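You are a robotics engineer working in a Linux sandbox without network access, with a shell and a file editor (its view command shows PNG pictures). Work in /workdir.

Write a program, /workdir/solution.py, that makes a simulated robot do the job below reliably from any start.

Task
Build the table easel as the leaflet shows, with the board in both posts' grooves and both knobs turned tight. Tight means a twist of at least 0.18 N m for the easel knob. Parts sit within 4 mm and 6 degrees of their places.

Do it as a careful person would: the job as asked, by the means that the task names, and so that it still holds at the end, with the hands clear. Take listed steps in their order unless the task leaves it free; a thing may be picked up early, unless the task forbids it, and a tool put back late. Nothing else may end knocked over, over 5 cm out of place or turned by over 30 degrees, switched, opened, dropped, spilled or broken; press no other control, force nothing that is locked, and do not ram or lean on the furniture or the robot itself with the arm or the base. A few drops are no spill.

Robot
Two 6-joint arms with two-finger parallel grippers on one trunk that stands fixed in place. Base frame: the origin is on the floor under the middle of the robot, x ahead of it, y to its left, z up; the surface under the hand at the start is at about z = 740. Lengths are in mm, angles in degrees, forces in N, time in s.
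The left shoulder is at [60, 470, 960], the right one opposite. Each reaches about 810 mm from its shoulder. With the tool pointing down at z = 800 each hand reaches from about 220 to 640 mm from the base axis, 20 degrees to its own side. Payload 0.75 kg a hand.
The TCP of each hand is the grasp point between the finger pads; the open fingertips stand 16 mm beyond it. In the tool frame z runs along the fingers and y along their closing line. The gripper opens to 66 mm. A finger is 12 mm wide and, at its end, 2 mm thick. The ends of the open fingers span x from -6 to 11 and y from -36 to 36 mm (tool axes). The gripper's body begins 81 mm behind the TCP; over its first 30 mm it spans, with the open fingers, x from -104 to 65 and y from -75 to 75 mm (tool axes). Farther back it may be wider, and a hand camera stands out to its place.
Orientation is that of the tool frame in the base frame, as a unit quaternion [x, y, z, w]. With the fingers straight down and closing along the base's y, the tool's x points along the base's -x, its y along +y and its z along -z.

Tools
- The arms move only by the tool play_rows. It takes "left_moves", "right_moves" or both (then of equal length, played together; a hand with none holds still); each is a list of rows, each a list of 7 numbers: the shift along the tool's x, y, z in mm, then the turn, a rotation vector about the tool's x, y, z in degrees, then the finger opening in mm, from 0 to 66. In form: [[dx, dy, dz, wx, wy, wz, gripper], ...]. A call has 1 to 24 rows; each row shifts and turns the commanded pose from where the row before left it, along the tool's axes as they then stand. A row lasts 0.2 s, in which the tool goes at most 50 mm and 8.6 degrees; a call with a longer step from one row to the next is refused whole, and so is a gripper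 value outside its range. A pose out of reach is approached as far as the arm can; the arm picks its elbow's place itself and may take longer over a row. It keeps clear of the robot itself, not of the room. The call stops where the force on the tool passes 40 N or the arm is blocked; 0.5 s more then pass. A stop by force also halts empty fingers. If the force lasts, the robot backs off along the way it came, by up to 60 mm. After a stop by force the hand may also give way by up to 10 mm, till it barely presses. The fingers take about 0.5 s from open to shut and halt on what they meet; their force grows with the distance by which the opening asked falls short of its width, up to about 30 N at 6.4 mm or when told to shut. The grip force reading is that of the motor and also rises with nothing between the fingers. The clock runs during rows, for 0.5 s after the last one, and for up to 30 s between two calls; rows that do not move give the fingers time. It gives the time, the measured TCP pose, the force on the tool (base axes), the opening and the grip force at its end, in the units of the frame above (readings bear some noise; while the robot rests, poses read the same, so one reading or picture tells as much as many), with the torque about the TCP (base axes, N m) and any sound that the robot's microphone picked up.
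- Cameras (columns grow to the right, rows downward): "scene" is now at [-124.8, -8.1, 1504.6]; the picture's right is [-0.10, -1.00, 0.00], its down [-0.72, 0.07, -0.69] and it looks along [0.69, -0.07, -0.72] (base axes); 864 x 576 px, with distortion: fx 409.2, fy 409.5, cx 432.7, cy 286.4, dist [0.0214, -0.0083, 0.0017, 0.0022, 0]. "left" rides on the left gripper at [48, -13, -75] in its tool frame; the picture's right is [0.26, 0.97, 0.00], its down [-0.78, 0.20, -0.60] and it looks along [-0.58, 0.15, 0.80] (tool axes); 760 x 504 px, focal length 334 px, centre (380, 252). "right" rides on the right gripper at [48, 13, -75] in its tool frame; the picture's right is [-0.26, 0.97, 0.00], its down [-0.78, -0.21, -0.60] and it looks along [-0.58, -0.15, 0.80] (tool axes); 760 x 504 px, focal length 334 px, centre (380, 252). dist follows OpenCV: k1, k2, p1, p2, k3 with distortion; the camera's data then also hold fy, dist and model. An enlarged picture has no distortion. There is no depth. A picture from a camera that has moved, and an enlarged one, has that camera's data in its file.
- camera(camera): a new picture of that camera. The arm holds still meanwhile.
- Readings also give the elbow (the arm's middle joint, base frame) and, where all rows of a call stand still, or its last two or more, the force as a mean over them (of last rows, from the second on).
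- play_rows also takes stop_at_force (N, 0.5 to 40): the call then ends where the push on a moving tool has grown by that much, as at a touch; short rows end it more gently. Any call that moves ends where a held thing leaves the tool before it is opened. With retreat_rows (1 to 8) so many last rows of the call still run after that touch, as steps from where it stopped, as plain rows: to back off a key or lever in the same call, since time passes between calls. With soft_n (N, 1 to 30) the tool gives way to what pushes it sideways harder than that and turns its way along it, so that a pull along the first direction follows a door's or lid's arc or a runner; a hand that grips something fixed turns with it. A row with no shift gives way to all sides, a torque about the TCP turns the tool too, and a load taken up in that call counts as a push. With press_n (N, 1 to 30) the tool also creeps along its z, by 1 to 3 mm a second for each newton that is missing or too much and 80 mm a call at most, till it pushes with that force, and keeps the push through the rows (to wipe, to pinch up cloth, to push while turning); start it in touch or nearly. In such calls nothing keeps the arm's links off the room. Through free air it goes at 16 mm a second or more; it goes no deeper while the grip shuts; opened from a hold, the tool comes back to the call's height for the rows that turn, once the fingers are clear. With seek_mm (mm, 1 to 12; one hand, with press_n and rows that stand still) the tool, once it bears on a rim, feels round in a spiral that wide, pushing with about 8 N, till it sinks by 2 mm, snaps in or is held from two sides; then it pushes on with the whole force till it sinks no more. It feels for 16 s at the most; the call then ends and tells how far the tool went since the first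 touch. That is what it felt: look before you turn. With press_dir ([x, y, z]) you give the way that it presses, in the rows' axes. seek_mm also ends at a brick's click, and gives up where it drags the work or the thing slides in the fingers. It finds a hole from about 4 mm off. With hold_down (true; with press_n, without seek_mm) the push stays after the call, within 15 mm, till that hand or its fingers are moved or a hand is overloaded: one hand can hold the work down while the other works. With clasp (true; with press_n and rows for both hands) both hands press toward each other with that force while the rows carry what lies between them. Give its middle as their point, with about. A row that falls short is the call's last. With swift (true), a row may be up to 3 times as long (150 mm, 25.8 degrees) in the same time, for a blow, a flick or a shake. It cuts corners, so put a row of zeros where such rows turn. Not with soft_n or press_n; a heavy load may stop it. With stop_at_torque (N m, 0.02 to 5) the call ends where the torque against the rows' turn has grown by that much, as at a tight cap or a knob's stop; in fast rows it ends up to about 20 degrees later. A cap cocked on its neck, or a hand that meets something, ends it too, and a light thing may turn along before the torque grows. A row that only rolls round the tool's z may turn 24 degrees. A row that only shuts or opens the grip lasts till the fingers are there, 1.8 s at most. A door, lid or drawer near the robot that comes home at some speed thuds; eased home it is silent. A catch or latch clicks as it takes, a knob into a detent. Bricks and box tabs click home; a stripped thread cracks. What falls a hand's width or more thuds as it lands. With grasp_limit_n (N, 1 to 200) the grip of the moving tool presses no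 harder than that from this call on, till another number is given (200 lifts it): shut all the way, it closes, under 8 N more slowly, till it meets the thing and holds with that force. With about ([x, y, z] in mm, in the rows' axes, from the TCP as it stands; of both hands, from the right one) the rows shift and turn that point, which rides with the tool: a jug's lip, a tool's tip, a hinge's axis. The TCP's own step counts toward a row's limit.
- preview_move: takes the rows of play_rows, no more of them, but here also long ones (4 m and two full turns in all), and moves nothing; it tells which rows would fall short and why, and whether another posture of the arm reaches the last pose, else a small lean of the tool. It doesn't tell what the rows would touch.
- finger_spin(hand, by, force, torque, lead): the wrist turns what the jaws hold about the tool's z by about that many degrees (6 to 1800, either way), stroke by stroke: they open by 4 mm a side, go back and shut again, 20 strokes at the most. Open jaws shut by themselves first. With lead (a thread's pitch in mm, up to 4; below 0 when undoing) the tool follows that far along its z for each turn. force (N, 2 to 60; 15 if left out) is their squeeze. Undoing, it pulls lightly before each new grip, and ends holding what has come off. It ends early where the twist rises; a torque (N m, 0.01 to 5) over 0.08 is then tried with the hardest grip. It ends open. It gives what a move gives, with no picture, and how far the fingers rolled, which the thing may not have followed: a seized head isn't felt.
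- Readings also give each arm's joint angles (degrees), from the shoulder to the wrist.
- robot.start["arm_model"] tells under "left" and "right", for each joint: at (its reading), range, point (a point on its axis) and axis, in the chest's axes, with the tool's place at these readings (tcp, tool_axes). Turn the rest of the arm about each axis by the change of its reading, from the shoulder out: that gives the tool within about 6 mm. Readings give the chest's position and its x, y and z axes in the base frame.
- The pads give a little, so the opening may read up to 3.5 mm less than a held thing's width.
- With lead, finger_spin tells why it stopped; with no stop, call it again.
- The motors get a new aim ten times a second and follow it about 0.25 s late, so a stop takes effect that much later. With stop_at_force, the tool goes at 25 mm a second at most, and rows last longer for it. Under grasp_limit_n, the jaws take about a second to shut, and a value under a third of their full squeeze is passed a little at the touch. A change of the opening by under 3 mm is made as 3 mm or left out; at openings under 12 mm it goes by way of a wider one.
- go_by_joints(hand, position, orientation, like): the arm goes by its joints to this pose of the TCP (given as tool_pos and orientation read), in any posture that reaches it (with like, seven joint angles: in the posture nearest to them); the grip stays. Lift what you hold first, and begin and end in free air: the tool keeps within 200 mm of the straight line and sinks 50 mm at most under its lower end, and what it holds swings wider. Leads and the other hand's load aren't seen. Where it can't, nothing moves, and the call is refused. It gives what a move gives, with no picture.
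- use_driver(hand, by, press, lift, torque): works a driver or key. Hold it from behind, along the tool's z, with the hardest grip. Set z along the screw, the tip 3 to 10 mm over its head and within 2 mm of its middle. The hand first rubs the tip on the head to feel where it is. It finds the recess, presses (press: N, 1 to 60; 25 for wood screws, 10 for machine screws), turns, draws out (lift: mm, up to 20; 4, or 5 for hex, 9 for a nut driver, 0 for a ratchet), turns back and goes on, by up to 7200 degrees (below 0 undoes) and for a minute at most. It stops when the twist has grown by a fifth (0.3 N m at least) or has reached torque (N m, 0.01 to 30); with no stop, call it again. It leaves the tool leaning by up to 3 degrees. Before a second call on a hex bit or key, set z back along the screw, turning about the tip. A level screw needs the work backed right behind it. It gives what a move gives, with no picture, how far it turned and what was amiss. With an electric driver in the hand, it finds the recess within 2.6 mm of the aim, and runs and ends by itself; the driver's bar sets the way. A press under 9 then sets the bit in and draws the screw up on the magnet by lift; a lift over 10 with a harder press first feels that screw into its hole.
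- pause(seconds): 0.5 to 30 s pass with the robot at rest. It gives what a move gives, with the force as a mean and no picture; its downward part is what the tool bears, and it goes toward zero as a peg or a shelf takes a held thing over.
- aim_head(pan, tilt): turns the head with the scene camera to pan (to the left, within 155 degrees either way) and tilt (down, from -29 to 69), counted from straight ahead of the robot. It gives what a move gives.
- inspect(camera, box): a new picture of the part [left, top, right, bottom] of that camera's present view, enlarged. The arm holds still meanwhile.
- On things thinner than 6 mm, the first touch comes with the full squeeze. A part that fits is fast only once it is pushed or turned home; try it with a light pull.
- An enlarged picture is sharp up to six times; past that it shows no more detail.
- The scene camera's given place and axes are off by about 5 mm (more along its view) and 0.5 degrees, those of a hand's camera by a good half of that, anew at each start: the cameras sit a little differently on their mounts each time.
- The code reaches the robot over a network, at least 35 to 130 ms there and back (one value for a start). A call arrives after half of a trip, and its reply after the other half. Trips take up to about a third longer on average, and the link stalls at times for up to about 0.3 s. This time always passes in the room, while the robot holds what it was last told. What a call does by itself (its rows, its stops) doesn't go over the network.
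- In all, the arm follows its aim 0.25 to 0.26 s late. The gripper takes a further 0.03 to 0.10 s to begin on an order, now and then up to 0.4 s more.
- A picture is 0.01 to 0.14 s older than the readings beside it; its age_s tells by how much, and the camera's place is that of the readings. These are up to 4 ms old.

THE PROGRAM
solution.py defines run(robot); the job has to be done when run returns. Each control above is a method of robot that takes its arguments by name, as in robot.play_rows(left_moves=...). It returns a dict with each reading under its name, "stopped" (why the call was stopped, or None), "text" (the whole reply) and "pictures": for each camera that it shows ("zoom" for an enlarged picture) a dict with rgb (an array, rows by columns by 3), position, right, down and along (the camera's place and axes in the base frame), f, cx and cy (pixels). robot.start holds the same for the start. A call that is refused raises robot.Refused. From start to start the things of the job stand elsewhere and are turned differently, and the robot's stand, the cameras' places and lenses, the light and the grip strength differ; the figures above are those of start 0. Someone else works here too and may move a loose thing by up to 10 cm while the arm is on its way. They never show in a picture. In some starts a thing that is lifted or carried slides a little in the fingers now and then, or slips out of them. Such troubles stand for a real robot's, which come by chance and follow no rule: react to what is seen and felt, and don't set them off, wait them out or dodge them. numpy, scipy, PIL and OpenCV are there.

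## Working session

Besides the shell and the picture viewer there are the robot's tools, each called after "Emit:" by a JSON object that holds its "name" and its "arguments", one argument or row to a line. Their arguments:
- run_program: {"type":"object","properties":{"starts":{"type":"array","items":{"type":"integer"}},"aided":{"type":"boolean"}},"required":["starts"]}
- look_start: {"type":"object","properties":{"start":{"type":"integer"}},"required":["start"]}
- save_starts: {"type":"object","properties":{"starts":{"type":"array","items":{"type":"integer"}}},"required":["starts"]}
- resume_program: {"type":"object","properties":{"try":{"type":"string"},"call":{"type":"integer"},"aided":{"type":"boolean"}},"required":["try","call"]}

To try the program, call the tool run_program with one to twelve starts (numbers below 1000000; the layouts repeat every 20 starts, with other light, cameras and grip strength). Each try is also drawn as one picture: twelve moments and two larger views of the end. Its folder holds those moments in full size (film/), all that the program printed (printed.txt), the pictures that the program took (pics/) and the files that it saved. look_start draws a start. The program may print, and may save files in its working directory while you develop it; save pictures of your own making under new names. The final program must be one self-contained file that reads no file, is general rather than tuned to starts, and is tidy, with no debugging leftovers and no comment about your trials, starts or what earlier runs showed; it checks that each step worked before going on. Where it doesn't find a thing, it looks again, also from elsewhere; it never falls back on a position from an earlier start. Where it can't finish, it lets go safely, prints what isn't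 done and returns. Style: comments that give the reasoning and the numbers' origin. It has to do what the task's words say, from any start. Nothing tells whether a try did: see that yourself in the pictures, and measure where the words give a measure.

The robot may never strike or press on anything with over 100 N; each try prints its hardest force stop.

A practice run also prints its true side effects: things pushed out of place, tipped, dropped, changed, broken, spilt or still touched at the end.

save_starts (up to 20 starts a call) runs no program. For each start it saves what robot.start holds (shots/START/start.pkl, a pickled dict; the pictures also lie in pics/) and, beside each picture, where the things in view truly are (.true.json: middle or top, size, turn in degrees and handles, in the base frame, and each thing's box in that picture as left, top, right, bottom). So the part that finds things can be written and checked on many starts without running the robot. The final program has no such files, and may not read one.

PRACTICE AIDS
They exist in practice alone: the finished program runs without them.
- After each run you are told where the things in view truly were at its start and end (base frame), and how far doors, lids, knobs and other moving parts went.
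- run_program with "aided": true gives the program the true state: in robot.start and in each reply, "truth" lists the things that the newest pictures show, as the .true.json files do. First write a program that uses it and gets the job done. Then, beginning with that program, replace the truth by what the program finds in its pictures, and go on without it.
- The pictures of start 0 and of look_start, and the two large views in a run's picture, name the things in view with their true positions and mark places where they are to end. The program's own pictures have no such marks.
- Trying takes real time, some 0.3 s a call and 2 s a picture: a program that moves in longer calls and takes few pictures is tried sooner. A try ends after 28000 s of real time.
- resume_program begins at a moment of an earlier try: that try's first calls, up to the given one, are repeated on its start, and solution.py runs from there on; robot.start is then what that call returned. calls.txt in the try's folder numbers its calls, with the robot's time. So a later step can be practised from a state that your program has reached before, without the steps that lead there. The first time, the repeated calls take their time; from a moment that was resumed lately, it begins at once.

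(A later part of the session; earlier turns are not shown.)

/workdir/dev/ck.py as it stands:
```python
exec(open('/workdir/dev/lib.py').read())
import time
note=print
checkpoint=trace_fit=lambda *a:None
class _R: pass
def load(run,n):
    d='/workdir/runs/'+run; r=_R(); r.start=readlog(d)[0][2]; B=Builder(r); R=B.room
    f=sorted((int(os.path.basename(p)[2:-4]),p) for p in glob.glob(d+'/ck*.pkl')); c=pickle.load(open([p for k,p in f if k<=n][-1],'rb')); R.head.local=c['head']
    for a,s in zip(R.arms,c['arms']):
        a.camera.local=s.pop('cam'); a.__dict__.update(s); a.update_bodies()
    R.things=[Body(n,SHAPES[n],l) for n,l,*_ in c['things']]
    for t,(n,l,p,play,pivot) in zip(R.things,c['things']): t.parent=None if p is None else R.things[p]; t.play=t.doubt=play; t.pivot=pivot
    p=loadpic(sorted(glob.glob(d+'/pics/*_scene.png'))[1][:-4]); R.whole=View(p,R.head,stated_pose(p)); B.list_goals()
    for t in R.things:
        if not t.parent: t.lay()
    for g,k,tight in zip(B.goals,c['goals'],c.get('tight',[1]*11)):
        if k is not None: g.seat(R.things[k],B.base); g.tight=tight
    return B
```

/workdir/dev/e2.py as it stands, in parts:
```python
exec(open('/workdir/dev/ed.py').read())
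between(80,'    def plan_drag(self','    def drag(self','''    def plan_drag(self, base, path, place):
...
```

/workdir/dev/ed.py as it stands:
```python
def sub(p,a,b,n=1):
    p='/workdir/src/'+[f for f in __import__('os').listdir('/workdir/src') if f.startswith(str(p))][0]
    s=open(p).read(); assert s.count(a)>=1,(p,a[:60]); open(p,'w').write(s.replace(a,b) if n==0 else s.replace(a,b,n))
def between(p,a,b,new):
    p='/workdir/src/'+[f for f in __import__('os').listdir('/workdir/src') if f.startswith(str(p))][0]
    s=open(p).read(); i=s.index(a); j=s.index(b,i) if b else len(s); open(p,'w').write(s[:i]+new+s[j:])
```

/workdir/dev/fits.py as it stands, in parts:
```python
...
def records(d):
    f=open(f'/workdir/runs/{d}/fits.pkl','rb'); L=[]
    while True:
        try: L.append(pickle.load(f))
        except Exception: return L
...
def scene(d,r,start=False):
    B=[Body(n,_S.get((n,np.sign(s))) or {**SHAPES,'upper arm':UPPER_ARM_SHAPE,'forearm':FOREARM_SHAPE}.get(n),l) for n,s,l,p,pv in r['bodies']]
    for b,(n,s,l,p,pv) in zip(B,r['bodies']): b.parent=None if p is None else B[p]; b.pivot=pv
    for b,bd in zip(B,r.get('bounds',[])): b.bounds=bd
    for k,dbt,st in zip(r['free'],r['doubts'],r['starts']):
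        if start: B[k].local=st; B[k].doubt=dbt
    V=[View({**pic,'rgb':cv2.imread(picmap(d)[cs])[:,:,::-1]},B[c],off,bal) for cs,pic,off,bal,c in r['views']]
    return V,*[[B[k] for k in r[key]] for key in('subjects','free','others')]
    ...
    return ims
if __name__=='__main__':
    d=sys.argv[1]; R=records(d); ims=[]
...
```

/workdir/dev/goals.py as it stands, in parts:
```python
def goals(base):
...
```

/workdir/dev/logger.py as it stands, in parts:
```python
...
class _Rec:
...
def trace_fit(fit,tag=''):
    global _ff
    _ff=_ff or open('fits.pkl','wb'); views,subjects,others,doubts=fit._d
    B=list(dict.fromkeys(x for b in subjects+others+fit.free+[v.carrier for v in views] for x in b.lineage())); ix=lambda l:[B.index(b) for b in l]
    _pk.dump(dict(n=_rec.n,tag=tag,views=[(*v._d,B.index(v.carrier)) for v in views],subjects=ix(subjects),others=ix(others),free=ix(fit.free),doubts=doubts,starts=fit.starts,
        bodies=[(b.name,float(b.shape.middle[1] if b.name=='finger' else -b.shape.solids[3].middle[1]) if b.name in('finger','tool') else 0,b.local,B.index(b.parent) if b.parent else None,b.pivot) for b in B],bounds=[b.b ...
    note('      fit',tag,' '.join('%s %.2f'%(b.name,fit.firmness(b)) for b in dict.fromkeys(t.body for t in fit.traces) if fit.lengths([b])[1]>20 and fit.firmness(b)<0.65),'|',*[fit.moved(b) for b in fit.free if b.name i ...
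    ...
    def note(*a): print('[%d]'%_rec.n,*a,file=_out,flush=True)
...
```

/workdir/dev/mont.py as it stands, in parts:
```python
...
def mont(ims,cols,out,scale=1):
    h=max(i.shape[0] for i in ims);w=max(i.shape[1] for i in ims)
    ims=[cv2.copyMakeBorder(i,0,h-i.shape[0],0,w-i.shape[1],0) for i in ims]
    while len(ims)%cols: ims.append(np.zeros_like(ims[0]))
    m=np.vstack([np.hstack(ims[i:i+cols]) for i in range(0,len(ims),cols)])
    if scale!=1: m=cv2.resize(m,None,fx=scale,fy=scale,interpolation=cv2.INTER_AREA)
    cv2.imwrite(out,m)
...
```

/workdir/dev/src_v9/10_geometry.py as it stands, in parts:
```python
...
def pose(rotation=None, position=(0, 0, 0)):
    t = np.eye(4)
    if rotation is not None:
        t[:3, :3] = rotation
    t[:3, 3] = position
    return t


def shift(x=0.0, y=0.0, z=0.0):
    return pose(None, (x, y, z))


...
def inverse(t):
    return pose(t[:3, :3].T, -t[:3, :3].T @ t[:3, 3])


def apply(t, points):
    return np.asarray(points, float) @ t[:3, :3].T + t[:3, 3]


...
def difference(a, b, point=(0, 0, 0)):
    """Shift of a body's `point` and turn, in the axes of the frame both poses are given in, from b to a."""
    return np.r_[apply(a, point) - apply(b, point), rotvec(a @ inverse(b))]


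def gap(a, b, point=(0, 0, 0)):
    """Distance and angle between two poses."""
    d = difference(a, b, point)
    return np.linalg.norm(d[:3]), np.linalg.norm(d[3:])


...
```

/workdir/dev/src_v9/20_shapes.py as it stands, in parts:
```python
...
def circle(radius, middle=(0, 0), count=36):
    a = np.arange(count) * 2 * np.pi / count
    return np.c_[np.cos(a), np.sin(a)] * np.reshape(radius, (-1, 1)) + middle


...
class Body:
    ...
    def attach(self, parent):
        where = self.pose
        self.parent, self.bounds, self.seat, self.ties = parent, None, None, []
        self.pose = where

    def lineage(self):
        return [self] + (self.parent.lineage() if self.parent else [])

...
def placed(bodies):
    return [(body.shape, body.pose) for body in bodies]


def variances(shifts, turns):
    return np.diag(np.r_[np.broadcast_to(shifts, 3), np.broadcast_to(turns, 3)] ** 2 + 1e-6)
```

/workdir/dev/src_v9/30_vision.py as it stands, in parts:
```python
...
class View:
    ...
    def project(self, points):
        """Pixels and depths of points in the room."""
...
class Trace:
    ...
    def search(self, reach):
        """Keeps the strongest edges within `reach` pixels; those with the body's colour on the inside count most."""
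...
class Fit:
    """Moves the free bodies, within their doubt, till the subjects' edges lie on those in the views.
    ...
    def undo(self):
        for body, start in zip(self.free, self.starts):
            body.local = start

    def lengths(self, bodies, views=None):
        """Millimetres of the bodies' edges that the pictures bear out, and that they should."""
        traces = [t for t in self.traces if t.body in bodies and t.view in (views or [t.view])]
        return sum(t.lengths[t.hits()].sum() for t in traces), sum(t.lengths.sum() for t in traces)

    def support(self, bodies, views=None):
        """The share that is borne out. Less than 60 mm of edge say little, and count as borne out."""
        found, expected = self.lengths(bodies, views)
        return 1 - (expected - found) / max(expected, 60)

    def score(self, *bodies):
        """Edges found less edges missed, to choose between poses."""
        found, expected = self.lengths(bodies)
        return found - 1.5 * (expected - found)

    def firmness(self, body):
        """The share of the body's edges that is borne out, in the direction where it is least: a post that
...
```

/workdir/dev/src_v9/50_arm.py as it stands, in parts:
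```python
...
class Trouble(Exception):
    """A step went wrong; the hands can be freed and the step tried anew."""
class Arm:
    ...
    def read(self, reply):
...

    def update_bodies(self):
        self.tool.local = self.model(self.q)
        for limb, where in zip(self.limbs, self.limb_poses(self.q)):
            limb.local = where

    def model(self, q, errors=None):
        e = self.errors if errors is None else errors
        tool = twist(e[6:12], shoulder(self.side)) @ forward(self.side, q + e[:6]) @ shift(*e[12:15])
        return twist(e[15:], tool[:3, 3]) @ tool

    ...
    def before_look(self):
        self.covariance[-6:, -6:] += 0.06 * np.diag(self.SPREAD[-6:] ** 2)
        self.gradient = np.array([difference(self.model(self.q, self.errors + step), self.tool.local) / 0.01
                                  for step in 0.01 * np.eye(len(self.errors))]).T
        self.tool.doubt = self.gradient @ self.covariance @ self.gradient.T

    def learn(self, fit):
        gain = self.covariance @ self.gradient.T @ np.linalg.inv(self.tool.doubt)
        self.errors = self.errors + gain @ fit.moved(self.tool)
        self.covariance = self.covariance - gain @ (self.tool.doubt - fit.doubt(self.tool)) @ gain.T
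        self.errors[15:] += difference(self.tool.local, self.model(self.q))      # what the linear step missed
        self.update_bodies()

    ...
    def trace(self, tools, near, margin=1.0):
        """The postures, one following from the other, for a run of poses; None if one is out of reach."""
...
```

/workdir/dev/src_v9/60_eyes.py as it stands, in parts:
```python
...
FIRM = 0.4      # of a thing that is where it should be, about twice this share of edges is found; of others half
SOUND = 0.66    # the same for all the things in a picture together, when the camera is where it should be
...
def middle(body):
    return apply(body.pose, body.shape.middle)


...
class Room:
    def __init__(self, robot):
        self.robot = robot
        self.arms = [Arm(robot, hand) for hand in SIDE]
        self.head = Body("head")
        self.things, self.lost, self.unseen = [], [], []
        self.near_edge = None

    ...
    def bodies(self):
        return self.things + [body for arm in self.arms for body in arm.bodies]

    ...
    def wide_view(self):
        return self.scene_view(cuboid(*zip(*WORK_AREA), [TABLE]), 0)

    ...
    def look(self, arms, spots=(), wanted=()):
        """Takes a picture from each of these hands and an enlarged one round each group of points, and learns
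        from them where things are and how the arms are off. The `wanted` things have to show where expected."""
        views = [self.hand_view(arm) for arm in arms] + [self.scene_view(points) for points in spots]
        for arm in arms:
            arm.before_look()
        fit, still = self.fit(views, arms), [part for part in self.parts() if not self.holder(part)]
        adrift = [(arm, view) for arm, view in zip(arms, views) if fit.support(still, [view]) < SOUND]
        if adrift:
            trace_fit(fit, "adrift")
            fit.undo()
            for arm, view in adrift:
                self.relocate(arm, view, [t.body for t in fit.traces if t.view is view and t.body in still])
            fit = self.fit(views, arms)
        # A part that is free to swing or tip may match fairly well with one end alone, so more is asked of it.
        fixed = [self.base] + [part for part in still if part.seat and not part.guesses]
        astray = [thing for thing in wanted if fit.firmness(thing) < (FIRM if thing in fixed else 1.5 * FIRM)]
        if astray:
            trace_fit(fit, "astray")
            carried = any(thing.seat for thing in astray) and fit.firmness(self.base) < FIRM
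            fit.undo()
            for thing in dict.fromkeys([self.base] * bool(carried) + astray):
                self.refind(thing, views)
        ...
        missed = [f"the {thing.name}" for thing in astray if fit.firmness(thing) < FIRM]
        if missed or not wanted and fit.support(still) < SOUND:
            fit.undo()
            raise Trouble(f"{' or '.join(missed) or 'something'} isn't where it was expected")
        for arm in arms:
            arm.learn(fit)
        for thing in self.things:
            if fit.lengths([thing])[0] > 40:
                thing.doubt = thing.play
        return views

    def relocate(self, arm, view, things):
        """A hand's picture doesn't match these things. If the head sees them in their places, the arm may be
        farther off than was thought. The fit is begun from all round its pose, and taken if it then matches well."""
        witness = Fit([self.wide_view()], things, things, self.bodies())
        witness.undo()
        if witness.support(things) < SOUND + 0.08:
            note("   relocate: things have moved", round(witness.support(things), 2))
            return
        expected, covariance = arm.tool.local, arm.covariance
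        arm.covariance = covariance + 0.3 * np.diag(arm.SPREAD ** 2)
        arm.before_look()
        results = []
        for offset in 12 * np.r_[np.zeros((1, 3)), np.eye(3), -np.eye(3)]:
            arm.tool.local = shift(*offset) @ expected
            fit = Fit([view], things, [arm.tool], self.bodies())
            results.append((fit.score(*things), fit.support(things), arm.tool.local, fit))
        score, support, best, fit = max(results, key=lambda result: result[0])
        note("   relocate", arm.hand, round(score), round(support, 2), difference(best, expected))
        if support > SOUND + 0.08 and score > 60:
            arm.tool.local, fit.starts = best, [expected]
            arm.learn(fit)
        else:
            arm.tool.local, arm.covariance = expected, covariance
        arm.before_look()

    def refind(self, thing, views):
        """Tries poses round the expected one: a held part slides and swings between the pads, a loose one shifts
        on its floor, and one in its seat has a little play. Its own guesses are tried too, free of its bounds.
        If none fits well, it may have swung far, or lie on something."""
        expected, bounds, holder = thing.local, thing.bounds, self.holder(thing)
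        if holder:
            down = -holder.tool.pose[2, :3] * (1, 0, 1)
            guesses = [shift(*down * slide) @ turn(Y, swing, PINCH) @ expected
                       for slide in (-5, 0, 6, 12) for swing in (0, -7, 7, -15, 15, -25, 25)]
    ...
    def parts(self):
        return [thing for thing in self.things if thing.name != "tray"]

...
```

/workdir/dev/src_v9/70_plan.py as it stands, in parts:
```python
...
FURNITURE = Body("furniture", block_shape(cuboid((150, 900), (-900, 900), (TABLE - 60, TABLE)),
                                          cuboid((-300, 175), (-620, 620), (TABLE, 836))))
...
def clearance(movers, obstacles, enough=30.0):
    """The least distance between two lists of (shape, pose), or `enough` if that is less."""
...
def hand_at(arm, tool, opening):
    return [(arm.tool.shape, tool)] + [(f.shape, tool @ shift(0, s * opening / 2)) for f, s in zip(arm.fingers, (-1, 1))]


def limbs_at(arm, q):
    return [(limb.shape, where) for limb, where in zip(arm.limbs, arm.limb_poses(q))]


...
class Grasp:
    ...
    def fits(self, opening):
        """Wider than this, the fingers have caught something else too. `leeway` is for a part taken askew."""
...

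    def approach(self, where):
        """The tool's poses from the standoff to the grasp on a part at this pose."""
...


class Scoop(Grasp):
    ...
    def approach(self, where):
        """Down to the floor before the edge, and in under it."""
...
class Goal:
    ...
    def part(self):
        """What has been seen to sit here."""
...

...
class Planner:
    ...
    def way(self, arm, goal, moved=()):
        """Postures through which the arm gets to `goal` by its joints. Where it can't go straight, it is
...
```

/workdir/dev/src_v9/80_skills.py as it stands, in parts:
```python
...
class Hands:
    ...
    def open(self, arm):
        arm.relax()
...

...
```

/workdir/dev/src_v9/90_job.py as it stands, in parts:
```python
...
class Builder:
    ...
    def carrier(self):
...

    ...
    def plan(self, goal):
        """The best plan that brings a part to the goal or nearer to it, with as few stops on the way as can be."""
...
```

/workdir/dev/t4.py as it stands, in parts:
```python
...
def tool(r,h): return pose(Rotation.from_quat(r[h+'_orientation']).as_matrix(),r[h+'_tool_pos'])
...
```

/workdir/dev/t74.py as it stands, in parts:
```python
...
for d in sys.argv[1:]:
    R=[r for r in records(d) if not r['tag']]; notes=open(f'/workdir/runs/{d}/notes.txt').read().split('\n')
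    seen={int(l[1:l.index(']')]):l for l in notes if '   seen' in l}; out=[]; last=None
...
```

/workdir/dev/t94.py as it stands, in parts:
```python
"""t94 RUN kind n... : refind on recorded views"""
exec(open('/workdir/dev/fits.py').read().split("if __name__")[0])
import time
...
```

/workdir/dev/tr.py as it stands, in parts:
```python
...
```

```bash
cd /workdir; show(){ grep -v "REFUSED\|nudge\|rolled\|cand" runs/$1/notes.txt | awk -F'[][]' -v a=$2 -v b=$3 '$2>=a && $2<=b' | cut -c1-170; }; show 030_start344 566 592; python3 dev/tr.py 030_start344 knob 600 | tail -8; echo; show 030_start347 135 164; echo; show 030_start342 67 108; python3 dev/tr.py 030_start342 cup,fork 110 | tail -14; python3 dev/fits.py 030_start344 573 576 580 586
```

```text
[566]       fit   | | 0.94
[566] CHECKPOINT
[566] PLAN right knob -> right knob 0.1 right [ 0.  0. 13.] [ 23.   9. 135.  -3.  36. -67.] [ 53.  21.  75.  -2.  84. -98.]
[571]       fit   | [ 0.1   0.25 -0.41 -0.23 -0.11  0.11] | 0.76 0.98
[571]    twins knob [(201, 204)] False
[574]       fit  base 0.55 | [-0.04  0.03  0.18  0.03 -0.08  0.04] | 0.70 0.95
[575] at grasp [ 0.1  -0.23 -0.9   0.06  0.13  0.02]
[576] closed 32.0 33
[579]       fit adrift base 0.63 | [ 0.32  0.15 -0.04 -0.02  0.03  0.11] | 0.66 1.00
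[580]    relocate right 313 0.86 [-11.53 -13.7    9.46  -1.15  -0.25  -1.01]
[580]       fit astray knob 0.51 finger 0.51 finger 0.49 | [ 1.39 -0.34  2.03 -0.41  0.09  0.28] | 0.85 1.00
[580]    refind knob False [ 0.66  0.05 -0.26  0.58 -4.63 -0.02]  0.38
[580]       fit  knob 0.46 finger 0.56 finger 0.49 | [ 1.4  -0.36  2.05 -0.41  0.09  0.28] | 0.85 1.00
[580] lifted 32.0 [ 0.11  0.04 -0.97  0.3  -0.16  0.05]
[585]       fit adrift base 0.20 board 0.46 roll 0.06 post 0.48 fork 0.17 fork 0.09 knob 0.33 finger 0.41 post 0.55 | [-3.51  3.12 -4.57 -0.29  0.51  1.05] | 0.38 0.90
[586]    relocate right 871 0.88 [  4.32  18.97 -14.32   1.88   1.52   2.27]
[586]       fit   | [-0.51 -0.42 -0.39  0.06 -0.07  0.01] | 0.90 0.93
[586]    seen [ 3.1  19.14  2.16] [1.65 1.68 0.  ]
[591]       fit   | [ 0.38 -0.49  0.33 -0.07  0.45  0.15] | 0.93 0.94
[591]    seen [ 2.39 -1.18 18.46] [ 0.21 -0.11 -0.  ]
555 0 knob [346  94 950  79   0]
578 0 knob [ 324 -369  786   89    0]
582 0 knob [ 323 -118 1003  152    3]
584 0 knob [349 -88 959 152   2]
588 0 knob [ 331 -111 1017  152    3]
590 0 knob [ 348 -108  976   29    0]
593 0 knob [ 348 -105  967   29    0]
598 0 knob [ 346 -107  958   29    1]

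[141]       fit  post 0.55 board 0.31 | [-0.25 -0.86  1.04 -0.12 -0.4   0.03] | 0.86 0.96
[141]    seen [-1.62  0.53 37.19] [ 0.99 -0.14  0.69]
[144]       fit   | [-0.6  -0.16 -0.04 -0.08  0.06 -0.03] | 0.87 0.98
[144]    seen [ 2.69  2.02 33.09] [ 14.12 -13.89  -0.09]
[147]    leaning [-1. -1.] 20 [ 1.92 -0.79  1.33]
[149]    pushed 0 [-0.1  -3.41 13.35]
[151]       fit   | [ 0.31 -0.35  0.05 -0.02 -0.08  0.04] | 0.78 0.98
[151]    seen [ 0.47  0.79 13.21] [ 4.53 -0.14 -0.31]
[152]    slid [ 1.13 -4.51 10.92]
[153]    slid [ 1.26 -4.63 10.18]
[155]       fit adrift base 0.64 | [-0.26 -0.09  0.34  0.23 -0.14  0.04] | 0.63 0.98
[156]    relocate left 143 1.0 [-6.48 10.52  1.36 -2.28 -0.05 -0.96]
[156]       fit  finger 0.59 | [  5.96 -10.1   -0.37  -0.05  -0.2    1.32] | 0.82 0.99
[156]    seen [ 0.39  0.36 12.52] [ 3.59 -0.14  0.16]
[161]       fit adrift post 0.28 post 0.11 finger 0.37 finger 0.65 | [-0.66 -0.48 -0.85  0.01  0.03 -0.47] | 0.62 0.98
[162]    relocate left 272 0.9 [-1.49  4.54 -1.84  1.98  0.48 -0.47]
[162]       fit  finger 0.23 finger 0.18 | [-0.1  -1.29  0.2   0.15 -0.36 -0.02] | 0.84 0.96
[162]    twins fork [(203, 232), (51, 145)] False
[162] END fork [-0.12  0.1   0.15] [ 0.28 -0.1   0.13]
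[164]       fit   | | 0.94
[164] CHECKPOINT
[164] PLAN paper roll -> paper roll 2.1 right [0. 0. 0.] [  4.  18. 117.  -2.  45.   5.] [ 57.  45.  62.  -2.  73. -34.]

[67]       fit   | | 0.93
[67] CHECKPOINT
[67] PLAN right fork -> right fork 9.0 left [ 0.   -3.28 46.  ] [-26.  50.  70. -18.  93. -23.] [-49.  54.  64. -68.  38.  92.]
[73]       fit adrift cup 0.12 cup 0.40 | [ 0.73  0.56 -0.65  0.24 -0.39  0.42] | 0.65 0.84
[74]    relocate left 67 0.63 [ 0.2  -0.53  1.28  1.4  -1.03  0.25]
[74]       fit  cup 0.12 cup 0.38 | [ 0.74  0.56 -0.65  0.24 -0.4   0.44] | 0.65 0.84
[74]    twins fork [(469, 528), (-17, 327)] False
[77]       fit adrift cup 0.16 cup 0.43 | [-0.51 -0.07 -0.34 -0.1   0.08 -0.08] | 0.65 0.84
[78]    relocate left 102 0.66 [-0.39  0.28  0.28 -0.43 -0.55  0.08]
[78]       fit  cup 0.15 cup 0.46 | [-0.5  -0.06 -0.38 -0.12  0.1  -0.09] | 0.65 0.84
[79] at grasp [ 0.85 -0.78 -0.41 -0.04  0.24  0.12]
[80] closed 33.1 34
[83]       fit adrift fork 0.15 cup 0.12 | [-0.1   0.15 -0.29  0.11 -0.14 -0.04] | 0.34 0.65
[84]    relocate left -70 0.53 [ 1.91  9.44 -2.97 -1.64  2.95 -1.95]
[84]       fit  fork 0.15 cup 0.13 | [-0.1   0.15 -0.29  0.12 -0.14 -0.05] | 0.34 0.65
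[84] lifted 33.1 [ 1.38 -0.07  0.36  1.53 -0.88 -1.69]
[90]       fit  finger 0.53 | [ 0.41 -1.07  1.07  0.06  0.12  0.05] | 0.79 0.95
[90]    seen [ 2.38 -2.05 40.88] [0.03 0.12 0.16]
[93]       fit  finger 0.52 | [-0.65 -0.49  0.62 -0.1  -0.09 -0.05] | 0.95 0.98
[93]    seen [-3.2  -3.43 33.72] [-13.94  14.14   0.38]
[94]    leaning [1.02 0.98] 20 [-0.11 -0.38 -2.1 ]
[96]    pushed 0 [-0.51  0.41  9.87]
[98]       fit   | [ 0.13 -0.52  0.21  0.14 -0.01  0.08] | 0.86 0.97
[98]    seen [ 0.29 -0.43  9.78] [-0.73 -0.31 -0.47]
[99]    slid [ 0.39 -0.35  0.15]
[104]       fit   | [-0.42 -0.37  0.25  0.08 -0.04  0.01] | 0.82 0.97
[104]    twins fork [(260, 278), (63, 161)] False
[104] END fork [-0.22 -0.09 -0.24] [0.03 0.56 0.01]
[106]       fit  fork 0.14 cup 0.27 | | 0.87
[107]    refind fork True [ 2.86 -8.41  0.42 -0.82 -0.67 -0.13]  0.99
[108]    refind cup True [19.58  6.76  7.21  0.32 -0.16  2.9 ] free 1.0
[108] CHECKPOINT
[108] PLAN left fork -> left fork 11.0 left [ 0.02 -2.16 38.03] [-38.  46.  71. -14.  81. -29.] [-30.  41. 105.  76. -54. -33.]
0 0 fork [367 220 750 -86   0]
0 0 cup [364 353 771 -90   0]
0 0 fork [366 152 750 -93   0]
0 0 cup [363 281 771 -90   0]
70 0 cup [390 295 771 -90   0]
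82 0 fork [366 221 778 -84   0]
82 0 cup [364 349 771 -90   0]
82 0 fork [369 143 750 -93   0]
82 0 cup [390 291 771 -90   0]
87 0 fork [ 312 -103 1082  159  102]
89 0 fork [ 403 -119  823  180   90]
92 0 fork [ 406 -112  814  178  104]
97 0 fork [ 401 -117  792  179   91]
103 0 fork [ 401 -117  782  179   90]
571 base 0.66 post 0.90 fork 0.92 knob 0.98 finger 1.00 finger 1.00
574 base 0.55 knob 0.93 finger 1.00 finger 1.00
580 base 0.77 post 0.63 knob 0.51 finger 0.51 finger 0.49
586 base 0.98 board 0.96 roll 0.93 rail 0.82 post 0.97 post 0.69 fork 0.97 fork 0.93 knob 0.91 finger 0.90 finger 0.68
```

View /workdir/dev/a.png

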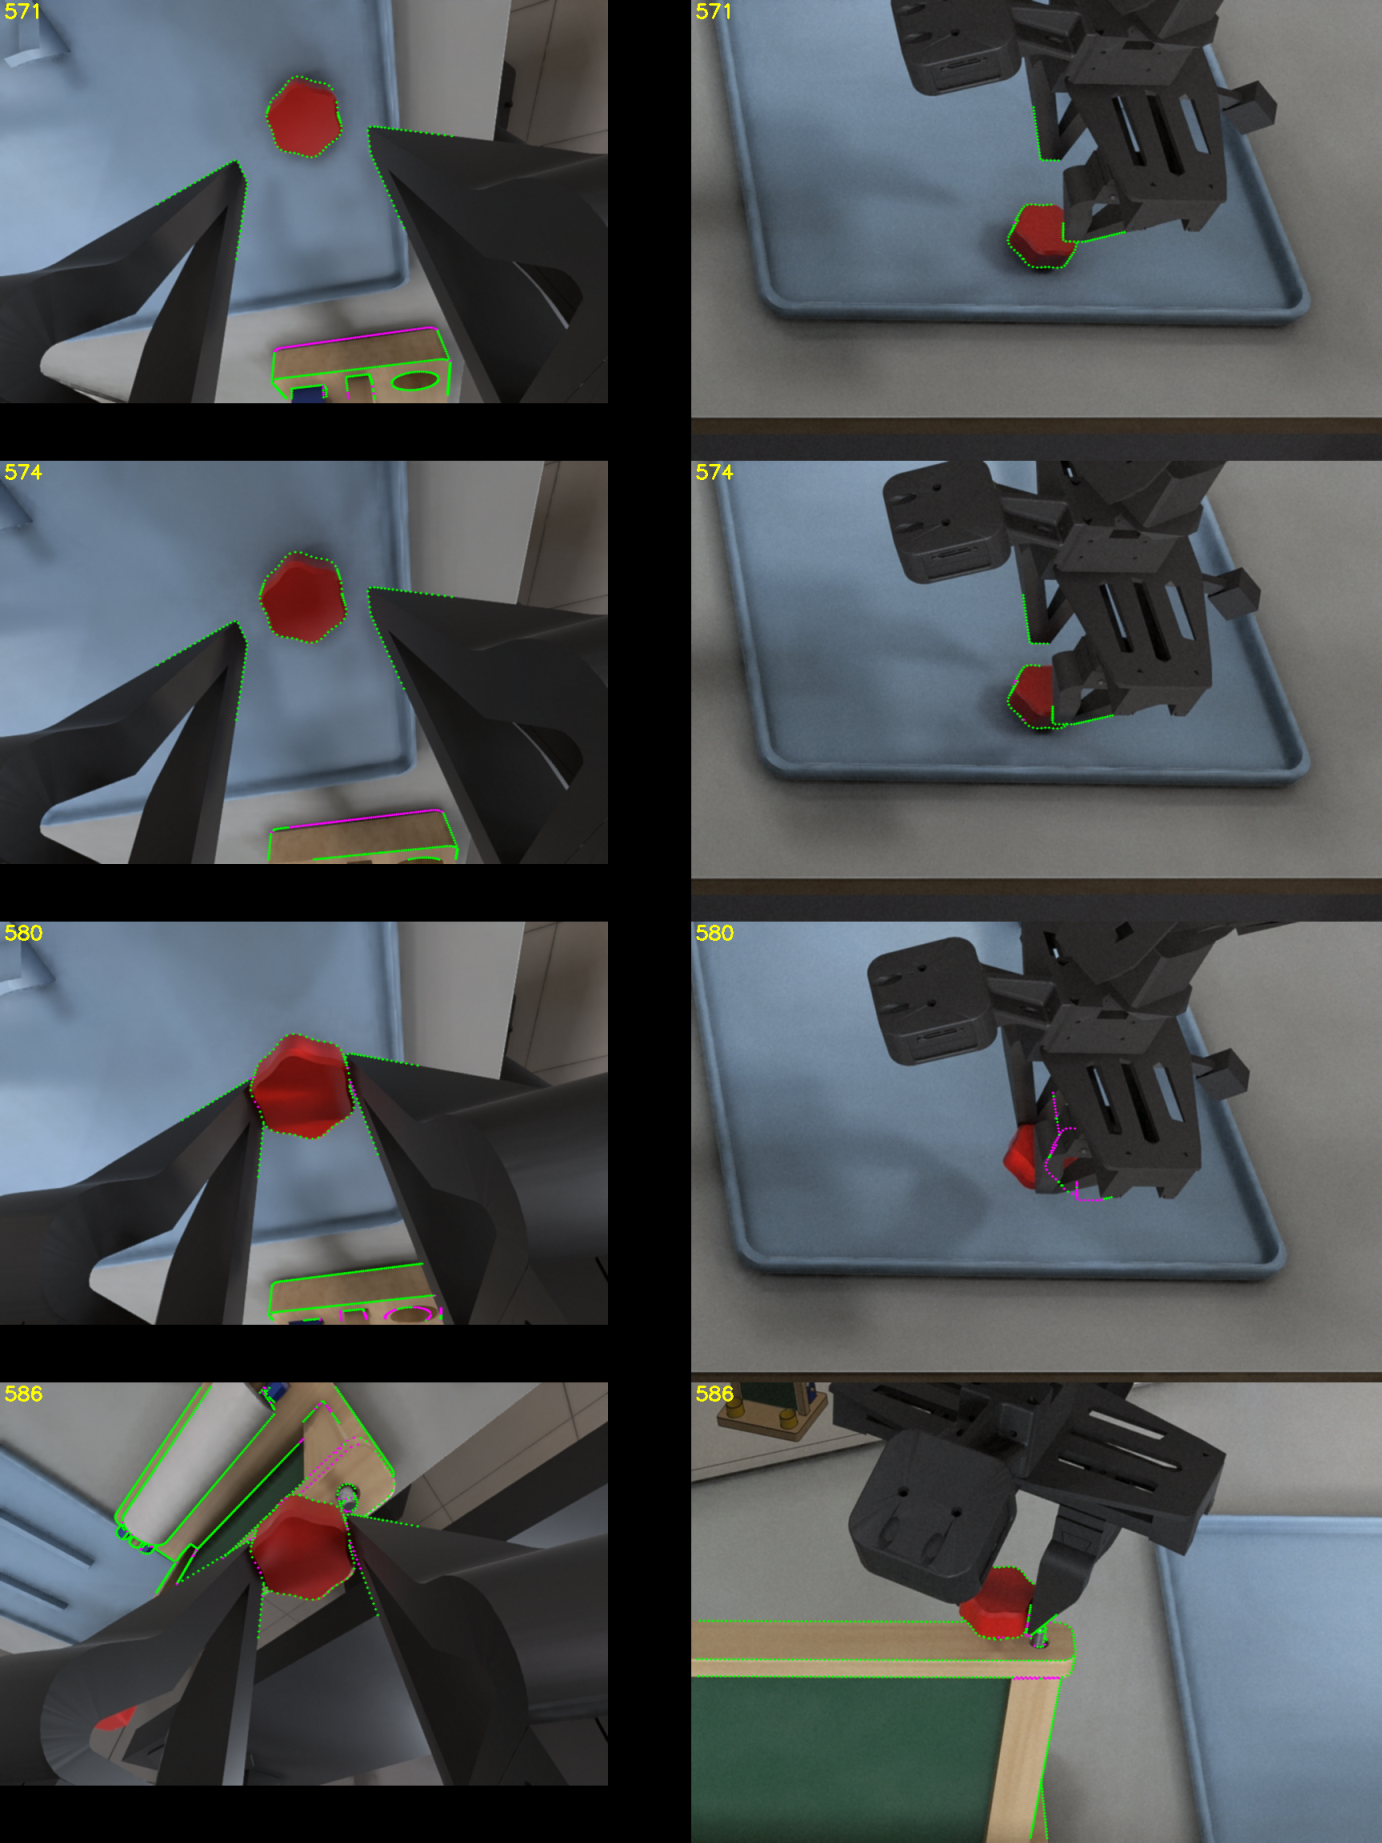

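```bash
cd /workdir; cat > /tmp/e3.py <<'E'
exec(open('/workdir/dev/ed.py').read())
sub(60,'''                self.relocate(arm, view, [t.body for t in fit.traces if t.view is view and t.body in still])
''','''                things = [t.body for t in fit.traces if t.view is view and t.body in still]
                self.relocate(arm, [view, *views[len(arms):]], things, fit)
''')
between(60,"    def relocate(","    def refind(",'''    def relocate(self, arm, views, things, first):
        """In the `first` fit a hand's picture doesn't match these things. If the head sees them in their places, the arm
        may be farther off than was thought. The fit is begun from all round its pose, and taken if it then matches well.
        A few far edges can match by chance, so the hand itself has to show no worse in the head's pictures."""
        witness = Fit([self.wide_view()], things, things, self.bodies())
        witness.undo()
        if witness.support(things) < SOUND + 0.08:
            note("   relocate: things have moved", round(witness.support(things), 2))
            return
        expected, covariance = arm.tool.local, arm.covariance
        hand, results = arm.fingers + [arm.held] * bool(arm.held), []
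        arm.covariance = covariance + 0.3 * np.diag(arm.SPREAD ** 2)
        arm.before_look()
        for offset in 12 * np.r_[np.zeros((1, 3)), np.eye(3), -np.eye(3)]:
            arm.tool.local = shift(*offset) @ expected
            fit = Fit(views, things + hand, [arm.tool], self.bodies())
            found, length = fit.lengths(things, views[:1])
            if (found > max(100, (SOUND + 0.08) * length)
                    and fit.support(hand, views[1:]) > self.shown[arm] - 0.15):
                results.append((fit.score(*things, *hand), arm.tool.local, fit))
        if results:
            _, arm.tool.local, fit = max(results, key=lambda result: result[0])
            note("   relocate", arm.hand, round(_), round(fit.support(things), 2), difference(arm.tool.local, expected))
            fit.starts = [expected]
            arm.learn(fit)
        else:
            note("   relocate: no better")
            arm.tool.local, arm.covariance = expected, covariance
        arm.before_look()

''')
# the hand's support has to be read before the first fit is undone
between(60,"        adrift = [(arm, view)","        # A part that is free to swing",'''        adrift = [(arm, view, fit.support(arm.hand_and_load(), views[len(arms):]))
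                  for arm, view in zip(arms, views) if fit.support(still, [view]) < SOUND]
        if adrift:
            trace_fit(fit, "adrift")
            fit.undo()
            for arm, view, shown in adrift:
                things = [t.body for t in fit.traces if t.view is view and t.body in still]
                self.relocate(arm, [view, *views[len(arms):]], things, shown)
            fit = self.fit(views, arms)
''')
sub(60,'''things, first):
        """In the `first` fit a hand's picture doesn't match these things. If the head sees them in their places, the arm
        may be farther off than was thought. The fit is begun from all round its pose, and taken if it then matches well.
        A few far edges can match by chance, so the hand itself has to show no worse in the head's pictures."""''',
'''things, shown):
        """The first view, a hand's, doesn't match these things. If the head sees them in their places, the arm may be
        farther off than was thought. The fit is begun from all round its pose, and taken if it then matches well.
        A few far edges can match by chance, so the other views have to bear out the hand as well as they had `shown` it."""''')
sub(60,"arm.fingers + [arm.held] * bool(arm.held), []","arm.hand_and_load(), []")
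sub(60,'''            if (found > max(100, (SOUND + 0.08) * length)
                    and fit.support(hand, views[1:]) > self.shown[arm] - 0.15):''','''            if found > max(100, (SOUND + 0.08) * length) and fit.support(hand, views[1:]) > shown - 0.15:''')
sub(50,'''    def update_bodies(self):''','''    def hand_and_load(self):
        return self.fingers + [self.held] * bool(self.held)

    def update_bodies(self):''')
E
python3 /tmp/e3.py; grep -H "relocate [lr]" runs/02[5-9]_*/notes.txt runs/030*/notes.txt | awk '$5>0.74 && $4>60' | cut -c1-150
```

```text
runs/027_start117/notes.txt:[252]    relocate right 166 0.99 [ 1.62  0.06 -0.53  0.26  0.44  0.67]
runs/027_start201/notes.txt:[860]    relocate left 99 0.89 [-0.71 -0.6   3.67  0.33  0.74  0.11]
runs/027_start229/notes.txt:[31]    relocate left 1758 0.94 [ -8.24  10.02 -27.96   4.07   2.75   0.12]
runs/027_start229/notes.txt:[35]    relocate right 1275 0.76 [6.84 7.14 3.06 4.51 1.98 0.58]
runs/027_start229/notes.txt:[89]    relocate left 219 0.75 [ 19.55 -10.25  27.35  -2.46  -4.03   1.8 ]
runs/028_start313/notes.txt:[278]    relocate left 75 1.0 [ 3.69 -2.27  1.54 -1.12  1.56 -0.81]
runs/028_start313/notes.txt:[468]    relocate right 157 0.79 [-6.36 -7.69  2.37 -0.31  0.1  -1.43]
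runs/028_start313/notes.txt:[539]    relocate right 1047 0.95 [ 4.65  1.02  1.02  0.44 -0.6  -0.18]
runs/028_start315/notes.txt:[33]    relocate right 2855 0.94 [ 0.33 13.77 -0.59  2.77  1.6   0.85]
runs/029_start336/notes.txt:[207]    relocate right 430 0.84 [-2.46 -9.13  4.65 -0.56  0.49 -0.42]
runs/030_start344/notes.txt:[580]    relocate right 313 0.86 [-11.53 -13.7    9.46  -1.15  -0.25  -1.01]
runs/030_start344/notes.txt:[586]    relocate right 871 0.88 [  4.32  18.97 -14.32   1.88   1.52   2.27]
runs/030_start347/notes.txt:[156]    relocate left 143 1.0 [-6.48 10.52  1.36 -2.28 -0.05 -0.96]
runs/030_start347/notes.txt:[162]    relocate left 272 0.9 [-1.49  4.54 -1.84  1.98  0.48 -0.47]
```

```bash
cd /workdir; cat > dev/t96.py <<'E'
exec(open('/workdir/dev/fits.py').read().split("if __name__")[0])
note=print; trace_fit=lambda *a:None
for d,n in (('030_start344',579),('030_start344',585),('030_start347',155),('030_start347',161),('029_start336',206),('028_start315',32),('027_start229',30),('028_start313',538),('028_start313',467),('027_start117',251)):
    R=records(d); r=[r for r in R if r['n']<=n+1 and r['tag']=='adrift'][-1]; V,S,F,O=scene(d,r,True)
    tool=V[0].carrier.parent; fit=Fit(V,S,F,O)
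    class A:
        hand='x'; covariance=0; SPREAD=np.zeros(1)
        def before_look(s): tool.doubt=base+variances(7,1.6)
        def learn(s,f): pass
        def hand_and_load(s): return [b for b in S if b.parent is tool]
    a=A(); a.tool=tool; base=tool.doubt
    heads=[v for v in V if not v.carrier.parent]
    shown=fit.support(a.hand_and_load(),heads); still=[t.body for t in fit.traces if t.view is V[0] and tool not in t.body.lineage() and t.body.name!='finger']; fit.undo()
    room=Room.__new__(Room); room.bodies=lambda:O; room.wide_view=lambda:heads[0] if heads else V[0]
    SOUND0=SOUND
    src=open('/workdir/src/60_eyes.py').read(); i=src.index('    def relocate('); j=src.index('    def refind(')
    import textwrap; code=textwrap.dedent(src[i:j]).replace('witness.support(things) < SOUND + 0.08','False'); exec(code)
    print(d,r['n'],'shown %.2f'%shown,end=' '); relocate(room,a,[V[0],*heads],still,shown)
E
OMP_NUM_THREADS=1 python3 -u dev/t96.py
```

```text
030_start344 579 shown 0.97    relocate: no better
030_start344 585 shown 0.17    relocate x 870 0.75 [  3.99  18.55 -14.85   2.     1.39   2.3 ]
030_start347 155 shown 0.93    relocate: no better
030_start347 161 shown 0.80    relocate x 415 0.87 [-0.68 -0.85 -1.    2.29  0.22 -0.28]
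029_start336 206 shown 1.00    relocate: no better
028_start315 32 shown 1.00    relocate x 2987 0.94 [ 0.35 13.78 -0.59  2.77  1.61  0.85]
027_start229 30 shown 1.00    relocate x 1883 0.94 [ -8.22  10.02 -27.96   4.07   2.75   0.12]
028_start313 538 shown 0.46    relocate x 1885 0.92 [ 5.    1.19  1.28  0.43 -0.52 -0.19]
028_start313 467 shown 0.91    relocate: no better
027_start117 251 shown 0.69    relocate x 958 0.99 [ 1.87  0.74 -1.43  0.48 -0.05  0.76]
```

```bash
cd /workdir; grep -v "REFUSED\|nudge\|rolled\|cand" runs/030_start345/notes.txt | awk -F'[][]' '$2>=721 && $2<=782' | cut -c1-170; cat > dev/t97.py <<'E'
exec(open('/workdir/dev/ck.py').read())
note=lambda *a:print('   ',*a) if a[0]=='PLAN' else None
B=load('030_start345',721); P=B.planner; g=B.goals[9]; p=B.plan(g); a=p.arm
tools=p.grasp.approach(p.part.pose); tools.append(shift(0,0,30)@tools[-1]); a.q=a.trace(tools,p.start)[-1]; a.opening=44; a.update_bodies()
for f,s in zip(a.fingers,(-1,1)): f.local=shift(0,s*22)
p.part.attach(a.tool); p.part.local=inverse(p.grasp.local); a.held=p.part
t=time.time()
try: print(np.round(P.way(a,p.arrival)))
except Trouble as e: print(e)
print(time.time()-t)
obs=[b for b in B.room.things+[FURNITURE] if b is not p.part]; tool=a.model(p.arrival); print(tool)
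for nm,m in (('hand',hand_at(a,tool,44)),('limbs',limbs_at(a,p.arrival))):
    print(nm,[(b.name,round(clearance(m,placed([b]),40),1)) for b in obs if clearance(m,placed([b]),40)<40])
E
OMP_NUM_THREADS=1 python3 -u dev/t97.py
```

```text
[721]    refind post True [ 0.27  0.07  0.03 -0.27 -0.01  0.67]  0.55
[721] CHECKPOINT
[721] PLAN right cup -> right cup 7.6 left [ 0.  0. 38.] [  2.  29. 107. -28.  78. 153.] [-73.  41.  82.  40.  27. -60.]
[726]       fit   | [-0.69  0.29  0.09  0.3   0.13 -0.17] | 0.97 1.00
[726]    twins cup [(484, 489)] False
[729]       fit   | [ 0.24 -0.16 -0.1  -0.01 -0.02  0.03] | 0.96 1.00
[731] at grasp [ 0.49 -0.5   0.73 -0.1   0.17 -0.17]
[732] closed 43.4 44
[735]       fit   | [-0.28 -0.05  0.19 -0.    0.04 -0.09] | 0.98 1.00
[735] lifted 43.4 [0.45 0.11 0.62 0.1  0.53 0.05]
[735] TROUBLE advance no free way for the left arm 
[741]       fit  post 0.54 post 0.63 | | 0.90
[742]    refind post True [ 0.4   0.56 -0.06  0.3   0.   -1.87]  0.43
[742] CHECKPOINT
[742] TROUBLE advance no free way for the left arm 
[747]       fit  post 0.44 post 0.55 | | 0.90
[748]    refind post True [ 0.09 -0.57  0.02 -0.16 -0.04  0.23]  0.43
[749]    refind post True [-0.01 -0.94 -0.44 -0.08 -0.2  -1.13]  0.92
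[749] CHECKPOINT
[749] TROUBLE advance no free way for the left arm 
[755]       fit  post 0.54 | | 0.90
[756]    refind post True [-0.18  1.14 -0.04  0.32  0.06 -0.4 ]  0.43
[756] CHECKPOINT
[757]       fit  post 0.54 post 0.54 | | 0.90
[758]    refind post True [ 0.43 -1.2   0.04 -0.33 -0.12 -0.37]  0.43
[759]    refind post True [-0.06  1.08  0.03 -0.21  0.13  1.07]  1.0
[761]    twins cup [(243, 243)] False
[761] CHECKPOINT
[761] PLAN put down -> tray []
[766]       fit   | [-0.27  0.02 -0.24  0.1   0.1  -0.06] | 0.94 0.99
[766]    seen [-1.67  0.75 13.74] [ 0.16  0.44 -0.  ]
[769]       fit   | [ 0.09  0.12 -0.05  0.03  0.   -0.03] | 0.95 0.99
[769]    seen [ 0.48 -0.13  5.99] [-0.09  0.05 -0.  ]
[770]    settled [-0.06  0.22  2.13]
[770]    pushed 0 [-0.06  0.22  2.13]
[771]    slid [-0.4  -0.49 -0.54]
[776]       fit   | [-0.13  0.07  0.03  0.06 -0.   -0.  ] | 0.98 1.00
[776]    twins cup [(474, 485)] False
[776] END cup [-0.56 -0.16 -0.1 ] [ 0.3  -0.09  0.  ]
[778]       fit  post 0.54 | | 0.91
[779]    refind post True [-0.28  0.58 -0.02  0.36  0.16  0.48]  0.43
[779] CHECKPOINT
[779] PLAN right cup -> right cup 10.8 left [ 0.  0. 38.] [ -3.  13. 125. -26.  52. -52.] [-74.  60.  39.  19.  77. 103.]
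    PLAN right cup -> right cup 7.6 left [ 0.  0. 38.] [  2.  29. 107. -28.  78. 153.] [-73.  41.  82.  40.  27. -60.]
[[ -0.  18. 110. -29.  84. 147.]
 [-75.  -7.  90.  38.  67. -58.]
 [-75.  29.  90.  38.  31. -58.]
 [-73.  41.  82.  40.  27. -60.]]
73.07210063934326
[[ -0.54   0.72   0.44 294.4 ]
 [  0.55   0.7   -0.46 -94.47]
 [ -0.64  -0.    -0.77 832.95]
 [  0.     0.     0.     1.  ]]
hand [('base', np.float64(34.4)), ('board', np.float64(14.9)), ('rail', np.float64(8.6)), ('post', np.float64(20.8)), ('knob', np.float64(19.3)), ('furniture', np.float64(23.8))]
limbs []
```

```bash
cd /workdir; cat > dev/t98.py <<'E'
exec(open('/workdir/dev/fits.py').read().split("if __name__")[0])
import re
tot=0
for d in sorted(x.split('/')[-1] for x in glob.glob('/workdir/runs/0[23][089]_*') if x.split('/')[-1][:3] in('028','029','030')):
    L=open(f'/workdir/runs/{d}/notes.txt').read().split('\n'); state=0; R=None
    for i,l in enumerate(L):
        if ' PLAN ' in l and 'put down' not in l: state=1; kind=l.split(' -> ')[0].split()[-1]
        elif 'at grasp' in l or 'TROUBLE' in l: state=0
        elif state and re.search(r' fit  ',l):
            tot+=1; low=[(n,float(v)) for n,v in re.findall(r'([a-z]+) (0\.\d\d)',l.split('|')[0]) if float(v)<0.3 and n not in('finger','base')]
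            if low:
                n=int(l[1:l.index(']')]); R=R or records(d); r=[r for r in R if r['n']==n and not r['tag']][-1]; V,S,F,O=scene(d,r); fit=Fit(V,S,[V[0].carrier.parent] ,O)
                tcp=V[0].carrier.parent.pose[:3,3]
                out=[(b.name,round(fit.firmness(b),2),int(fit.lengths([b])[1]),int(np.linalg.norm(middle(b)-tcp))) for b in S if not b.parent and b.name!='base' and fit.firmness(b)<0.3]
                nxt=[x for x in L[i:i+70] if 'lost' in x or 'refind' in x and re.search(r'\[ *-?(\d\d|[6-9])\.|\[ *\S+ +-?(\d\d|[6-9])\.',x[8:])]
                if out: print(d,n,kind,out,'MOVED' if nxt else '')
print(tot)
E
OMP_NUM_THREADS=1 python3 -u dev/t98.py
```

```text
028_start308 419 board [('board', np.float64(0.1), 736, 111)] MOVED
028_start308 430 board [('board', np.float64(0.15), 736, 111)] MOVED
028_start315 395 board [('cup', np.float64(0.21), 48, 82)] 
029_start321 340 post [('knob', np.float64(0.13), 120, 271)] 
029_start321 344 post [('knob', np.float64(0.18), 120, 214)] 
029_start326 257 post [('post', np.float64(0.03), 912, 53)] MOVED
029_start333 445 rail [('rail', np.float64(0.06), 870, 51)] MOVED
030_start340 75 fork [('fork', np.float64(0.04), 568, 57)] MOVED
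030_start341 125 fork [('fork', np.float64(0.02), 388, 56)] MOVED
030_start342 74 fork [('cup', np.float64(0.11), 503, 76)] MOVED
030_start342 78 fork [('cup', np.float64(0.13), 434, 65)] MOVED
853
```

```bash
cd /workdir; cat > /tmp/e4.py <<'E'
exec(open('/workdir/dev/ed.py').read())
sub(60,'''                thing.doubt = thing.play
        return views

    def relocate''','''                thing.doubt = thing.play
        self.mind_neighbours(arms, fit)
        return views

    def mind_neighbours(self, arms, fit):
        """A loose part near a hand that is in clear view but doesn't match at all may have been moved into its way.
        Each part stops the work only once, since a mere glare would do so again and again."""
        for arm, part in itertools.product(arms, self.parts()):
            if (not part.parent and part not in self.minded and gap(part.pose, arm.tool.pose)[0] < 170
                    and fit.lengths([part])[1] > 150 and fit.firmness(part) < FIRM / 2):
                self.minded.append(part)
                raise Trouble(f"the {part.name} has been moved")

    def relocate''')
sub(60,"self.things, self.lost, self.unseen = [], [], []","self.things, self.lost, self.unseen, self.minded = [], [], [], []")
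E
python3 /tmp/e4.py; sed -n '/^class Shape/,/^def base_shape/p' src/20_shapes.py; grep -n "def gap" -A4 src/10_geometry.py; cat runs/030*/notes.txt | grep -o " base 0\.[01][0-9]" | sort | uniq -c
```

```text
class Shape:
    """Points along a body's edges, each with the two faces that meet there, and its solids."""
    SPACING = 2.0

    def __init__(self, colour):
        self.colour = colour
        self.solids = []
        self.samples = []
        self.bulk = []                # the corners of what has the body's own colour

    def edge(self, a, b, normals, chamfer=0.0, rim=False, colour=None):
        """`rim`: the edge of a hole, with the body's own colour on both sides."""
        length = np.linalg.norm(b - a)
        count = max(1, round(length / self.SPACING))
        n1, n2 = unit(normals)
        inward1, inward2 = unit(n1 * (n1 @ n2) - n2), unit(n2 * (n1 @ n2) - n1)
        for share in (np.arange(count) + 0.5) / count:
            self.samples.append((a + (b - a) * share, unit(b - a), n1, n2, inward1, inward2, chamfer,
                                 rim, n1 @ n2 < 0.6, length / count, colour or self.colour))

    def outline(self, outline, z, up, chamfer=0.0, rim=False, place=np.eye(4), colour=None, closed=True):
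        for a, b in zip(outline if closed else outline[:-1], np.roll(outline, -1, 0)):
            out = unit([b[1] - a[1], a[0] - b[0], 0]) * (-1 if rim else 1)
            self.edge(apply(place, [*a, z]), apply(place, [*b, z]), np.array([up * Z, out]) @ place[:3, :3].T,
                      chamfer, rim, colour)

    def prism(self, outline, low, high, chamfers=(0, 0, 0), place=np.eye(4), pieces=None, ends=(1, 1), colour=None):
        """An anticlockwise outline drawn out along z; chamfers at its foot, sides and top."""
        for wanted, z, up, chamfer in zip(ends, (low, high), (-1, 1), chamfers[::2]):
            if wanted:
                self.outline(outline, z, up, chamfer, place=place, colour=colour)
        for before, point, after in zip(np.roll(outline, 1, 0), outline, np.roll(outline, -1, 0)):
            u, v = point - before, after - point
            if u[0] * v[1] - u[1] * v[0] > 1e-6:
                normals = np.array([[u[1], -u[0], 0], [v[1], -v[0], 0]]) @ place[:3, :3].T
                self.edge(apply(place, [*point, low + chamfers[0]]), apply(place, [*point, high - chamfers[2]]),
                          normals, chamfers[1], colour=colour)
        for piece in pieces or [outline]:
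            self.solids.append(Solid(apply(place, extrude(piece, low, high))))
            if colour is None:
                self.bulk += list(self.solids[-1].corners)
        return self

    def finish(self, creases=True):
        """`creases`: whether an edge shows where both its faces are in view."""
        if self.samples:
            (self.points, self.tangents, self.normal1, self.normal2, self.inward1, self.inward2, self.chamfers,
             self.rims, self.sharp, self.lengths, self.colours) = map(np.array, zip(*self.samples))
            self.sharp &= creases
        self.corners = np.vstack([s.corners for s in self.solids])
        self.bulk = np.array(self.bulk or self.corners)
        self.middle = (self.bulk.min(0) + self.bulk.max(0)) / 2
        self.radius = np.linalg.norm(self.corners - self.middle, axis=1).max()
        self.skin = np.vstack([s.skin() for s in self.solids])
        return self


UPRIGHT = turn(X, 90)         # stands an outline drawn in x and y up in x and z


def base_shape():
72:def gap(a, b, point=(0, 0, 0)):
73-    """Distance and angle between two poses."""
74-    d = difference(a, b, point)
75-    return np.linalg.norm(d[:3]), np.linalg.norm(d[3:])
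76-
```

```bash
cd /workdir; cat > dev/t99.py <<'E'
exec(open('/workdir/dev/fits.py').read().split("if __name__")[0])
note=lambda *a:None
ims=[]
for d,ns in (('030_start354',None),('030_start346',None),('030_start341',None)):
    R=records(d); c=[]
    for r in R:
        if r['tag'] or not r['views']: continue
        B=r['bodies']
        for k,b in enumerate(B):
            if b[0]=='cup' and b[3] is not None and B[b[3]][0]=='tool': c.append((r,k))
    for r,k in (c[0],c[len(c)//2-1],c[-1]):
        V,S,F,O=scene(d,r); cup=[b for b in S if b.name=='cup' and b.parent and b.parent.name=='tool'][0]; v=V[0]
        if not v.carrier.parent: continue
        im=np.clip((v.rgb[:,:,::-1]/255)**0.6*255,0,255).astype('u1').copy(); ctr=v.project(apply(cup.pose,(0,0,30)))[0].astype(int)
        im=cv2.resize(im,None,fx=2,fy=2,interpolation=cv2.INTER_CUBIC)
        for rad,z,col in((19.8,2,(255,0,255)),(19.8,54,(0,255,0))):
            for p in v.project(apply(cup.pose,np.c_[circle(rad,count=24),np.full(24,z)]))[0]: cv2.circle(im,(int(p[0]*2+.5),int(p[1]*2+.5)),1,col,-1)
        x,y=np.clip(ctr*2-240,0,(1520-480,1008-480)); ims.append(im[y:y+480,x:x+480].copy())
mont(ims,3,'/workdir/dev/a.png',1)
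E
OMP_NUM_THREADS=1 python3 -u dev/t99.py
```

```text
(no output)
```

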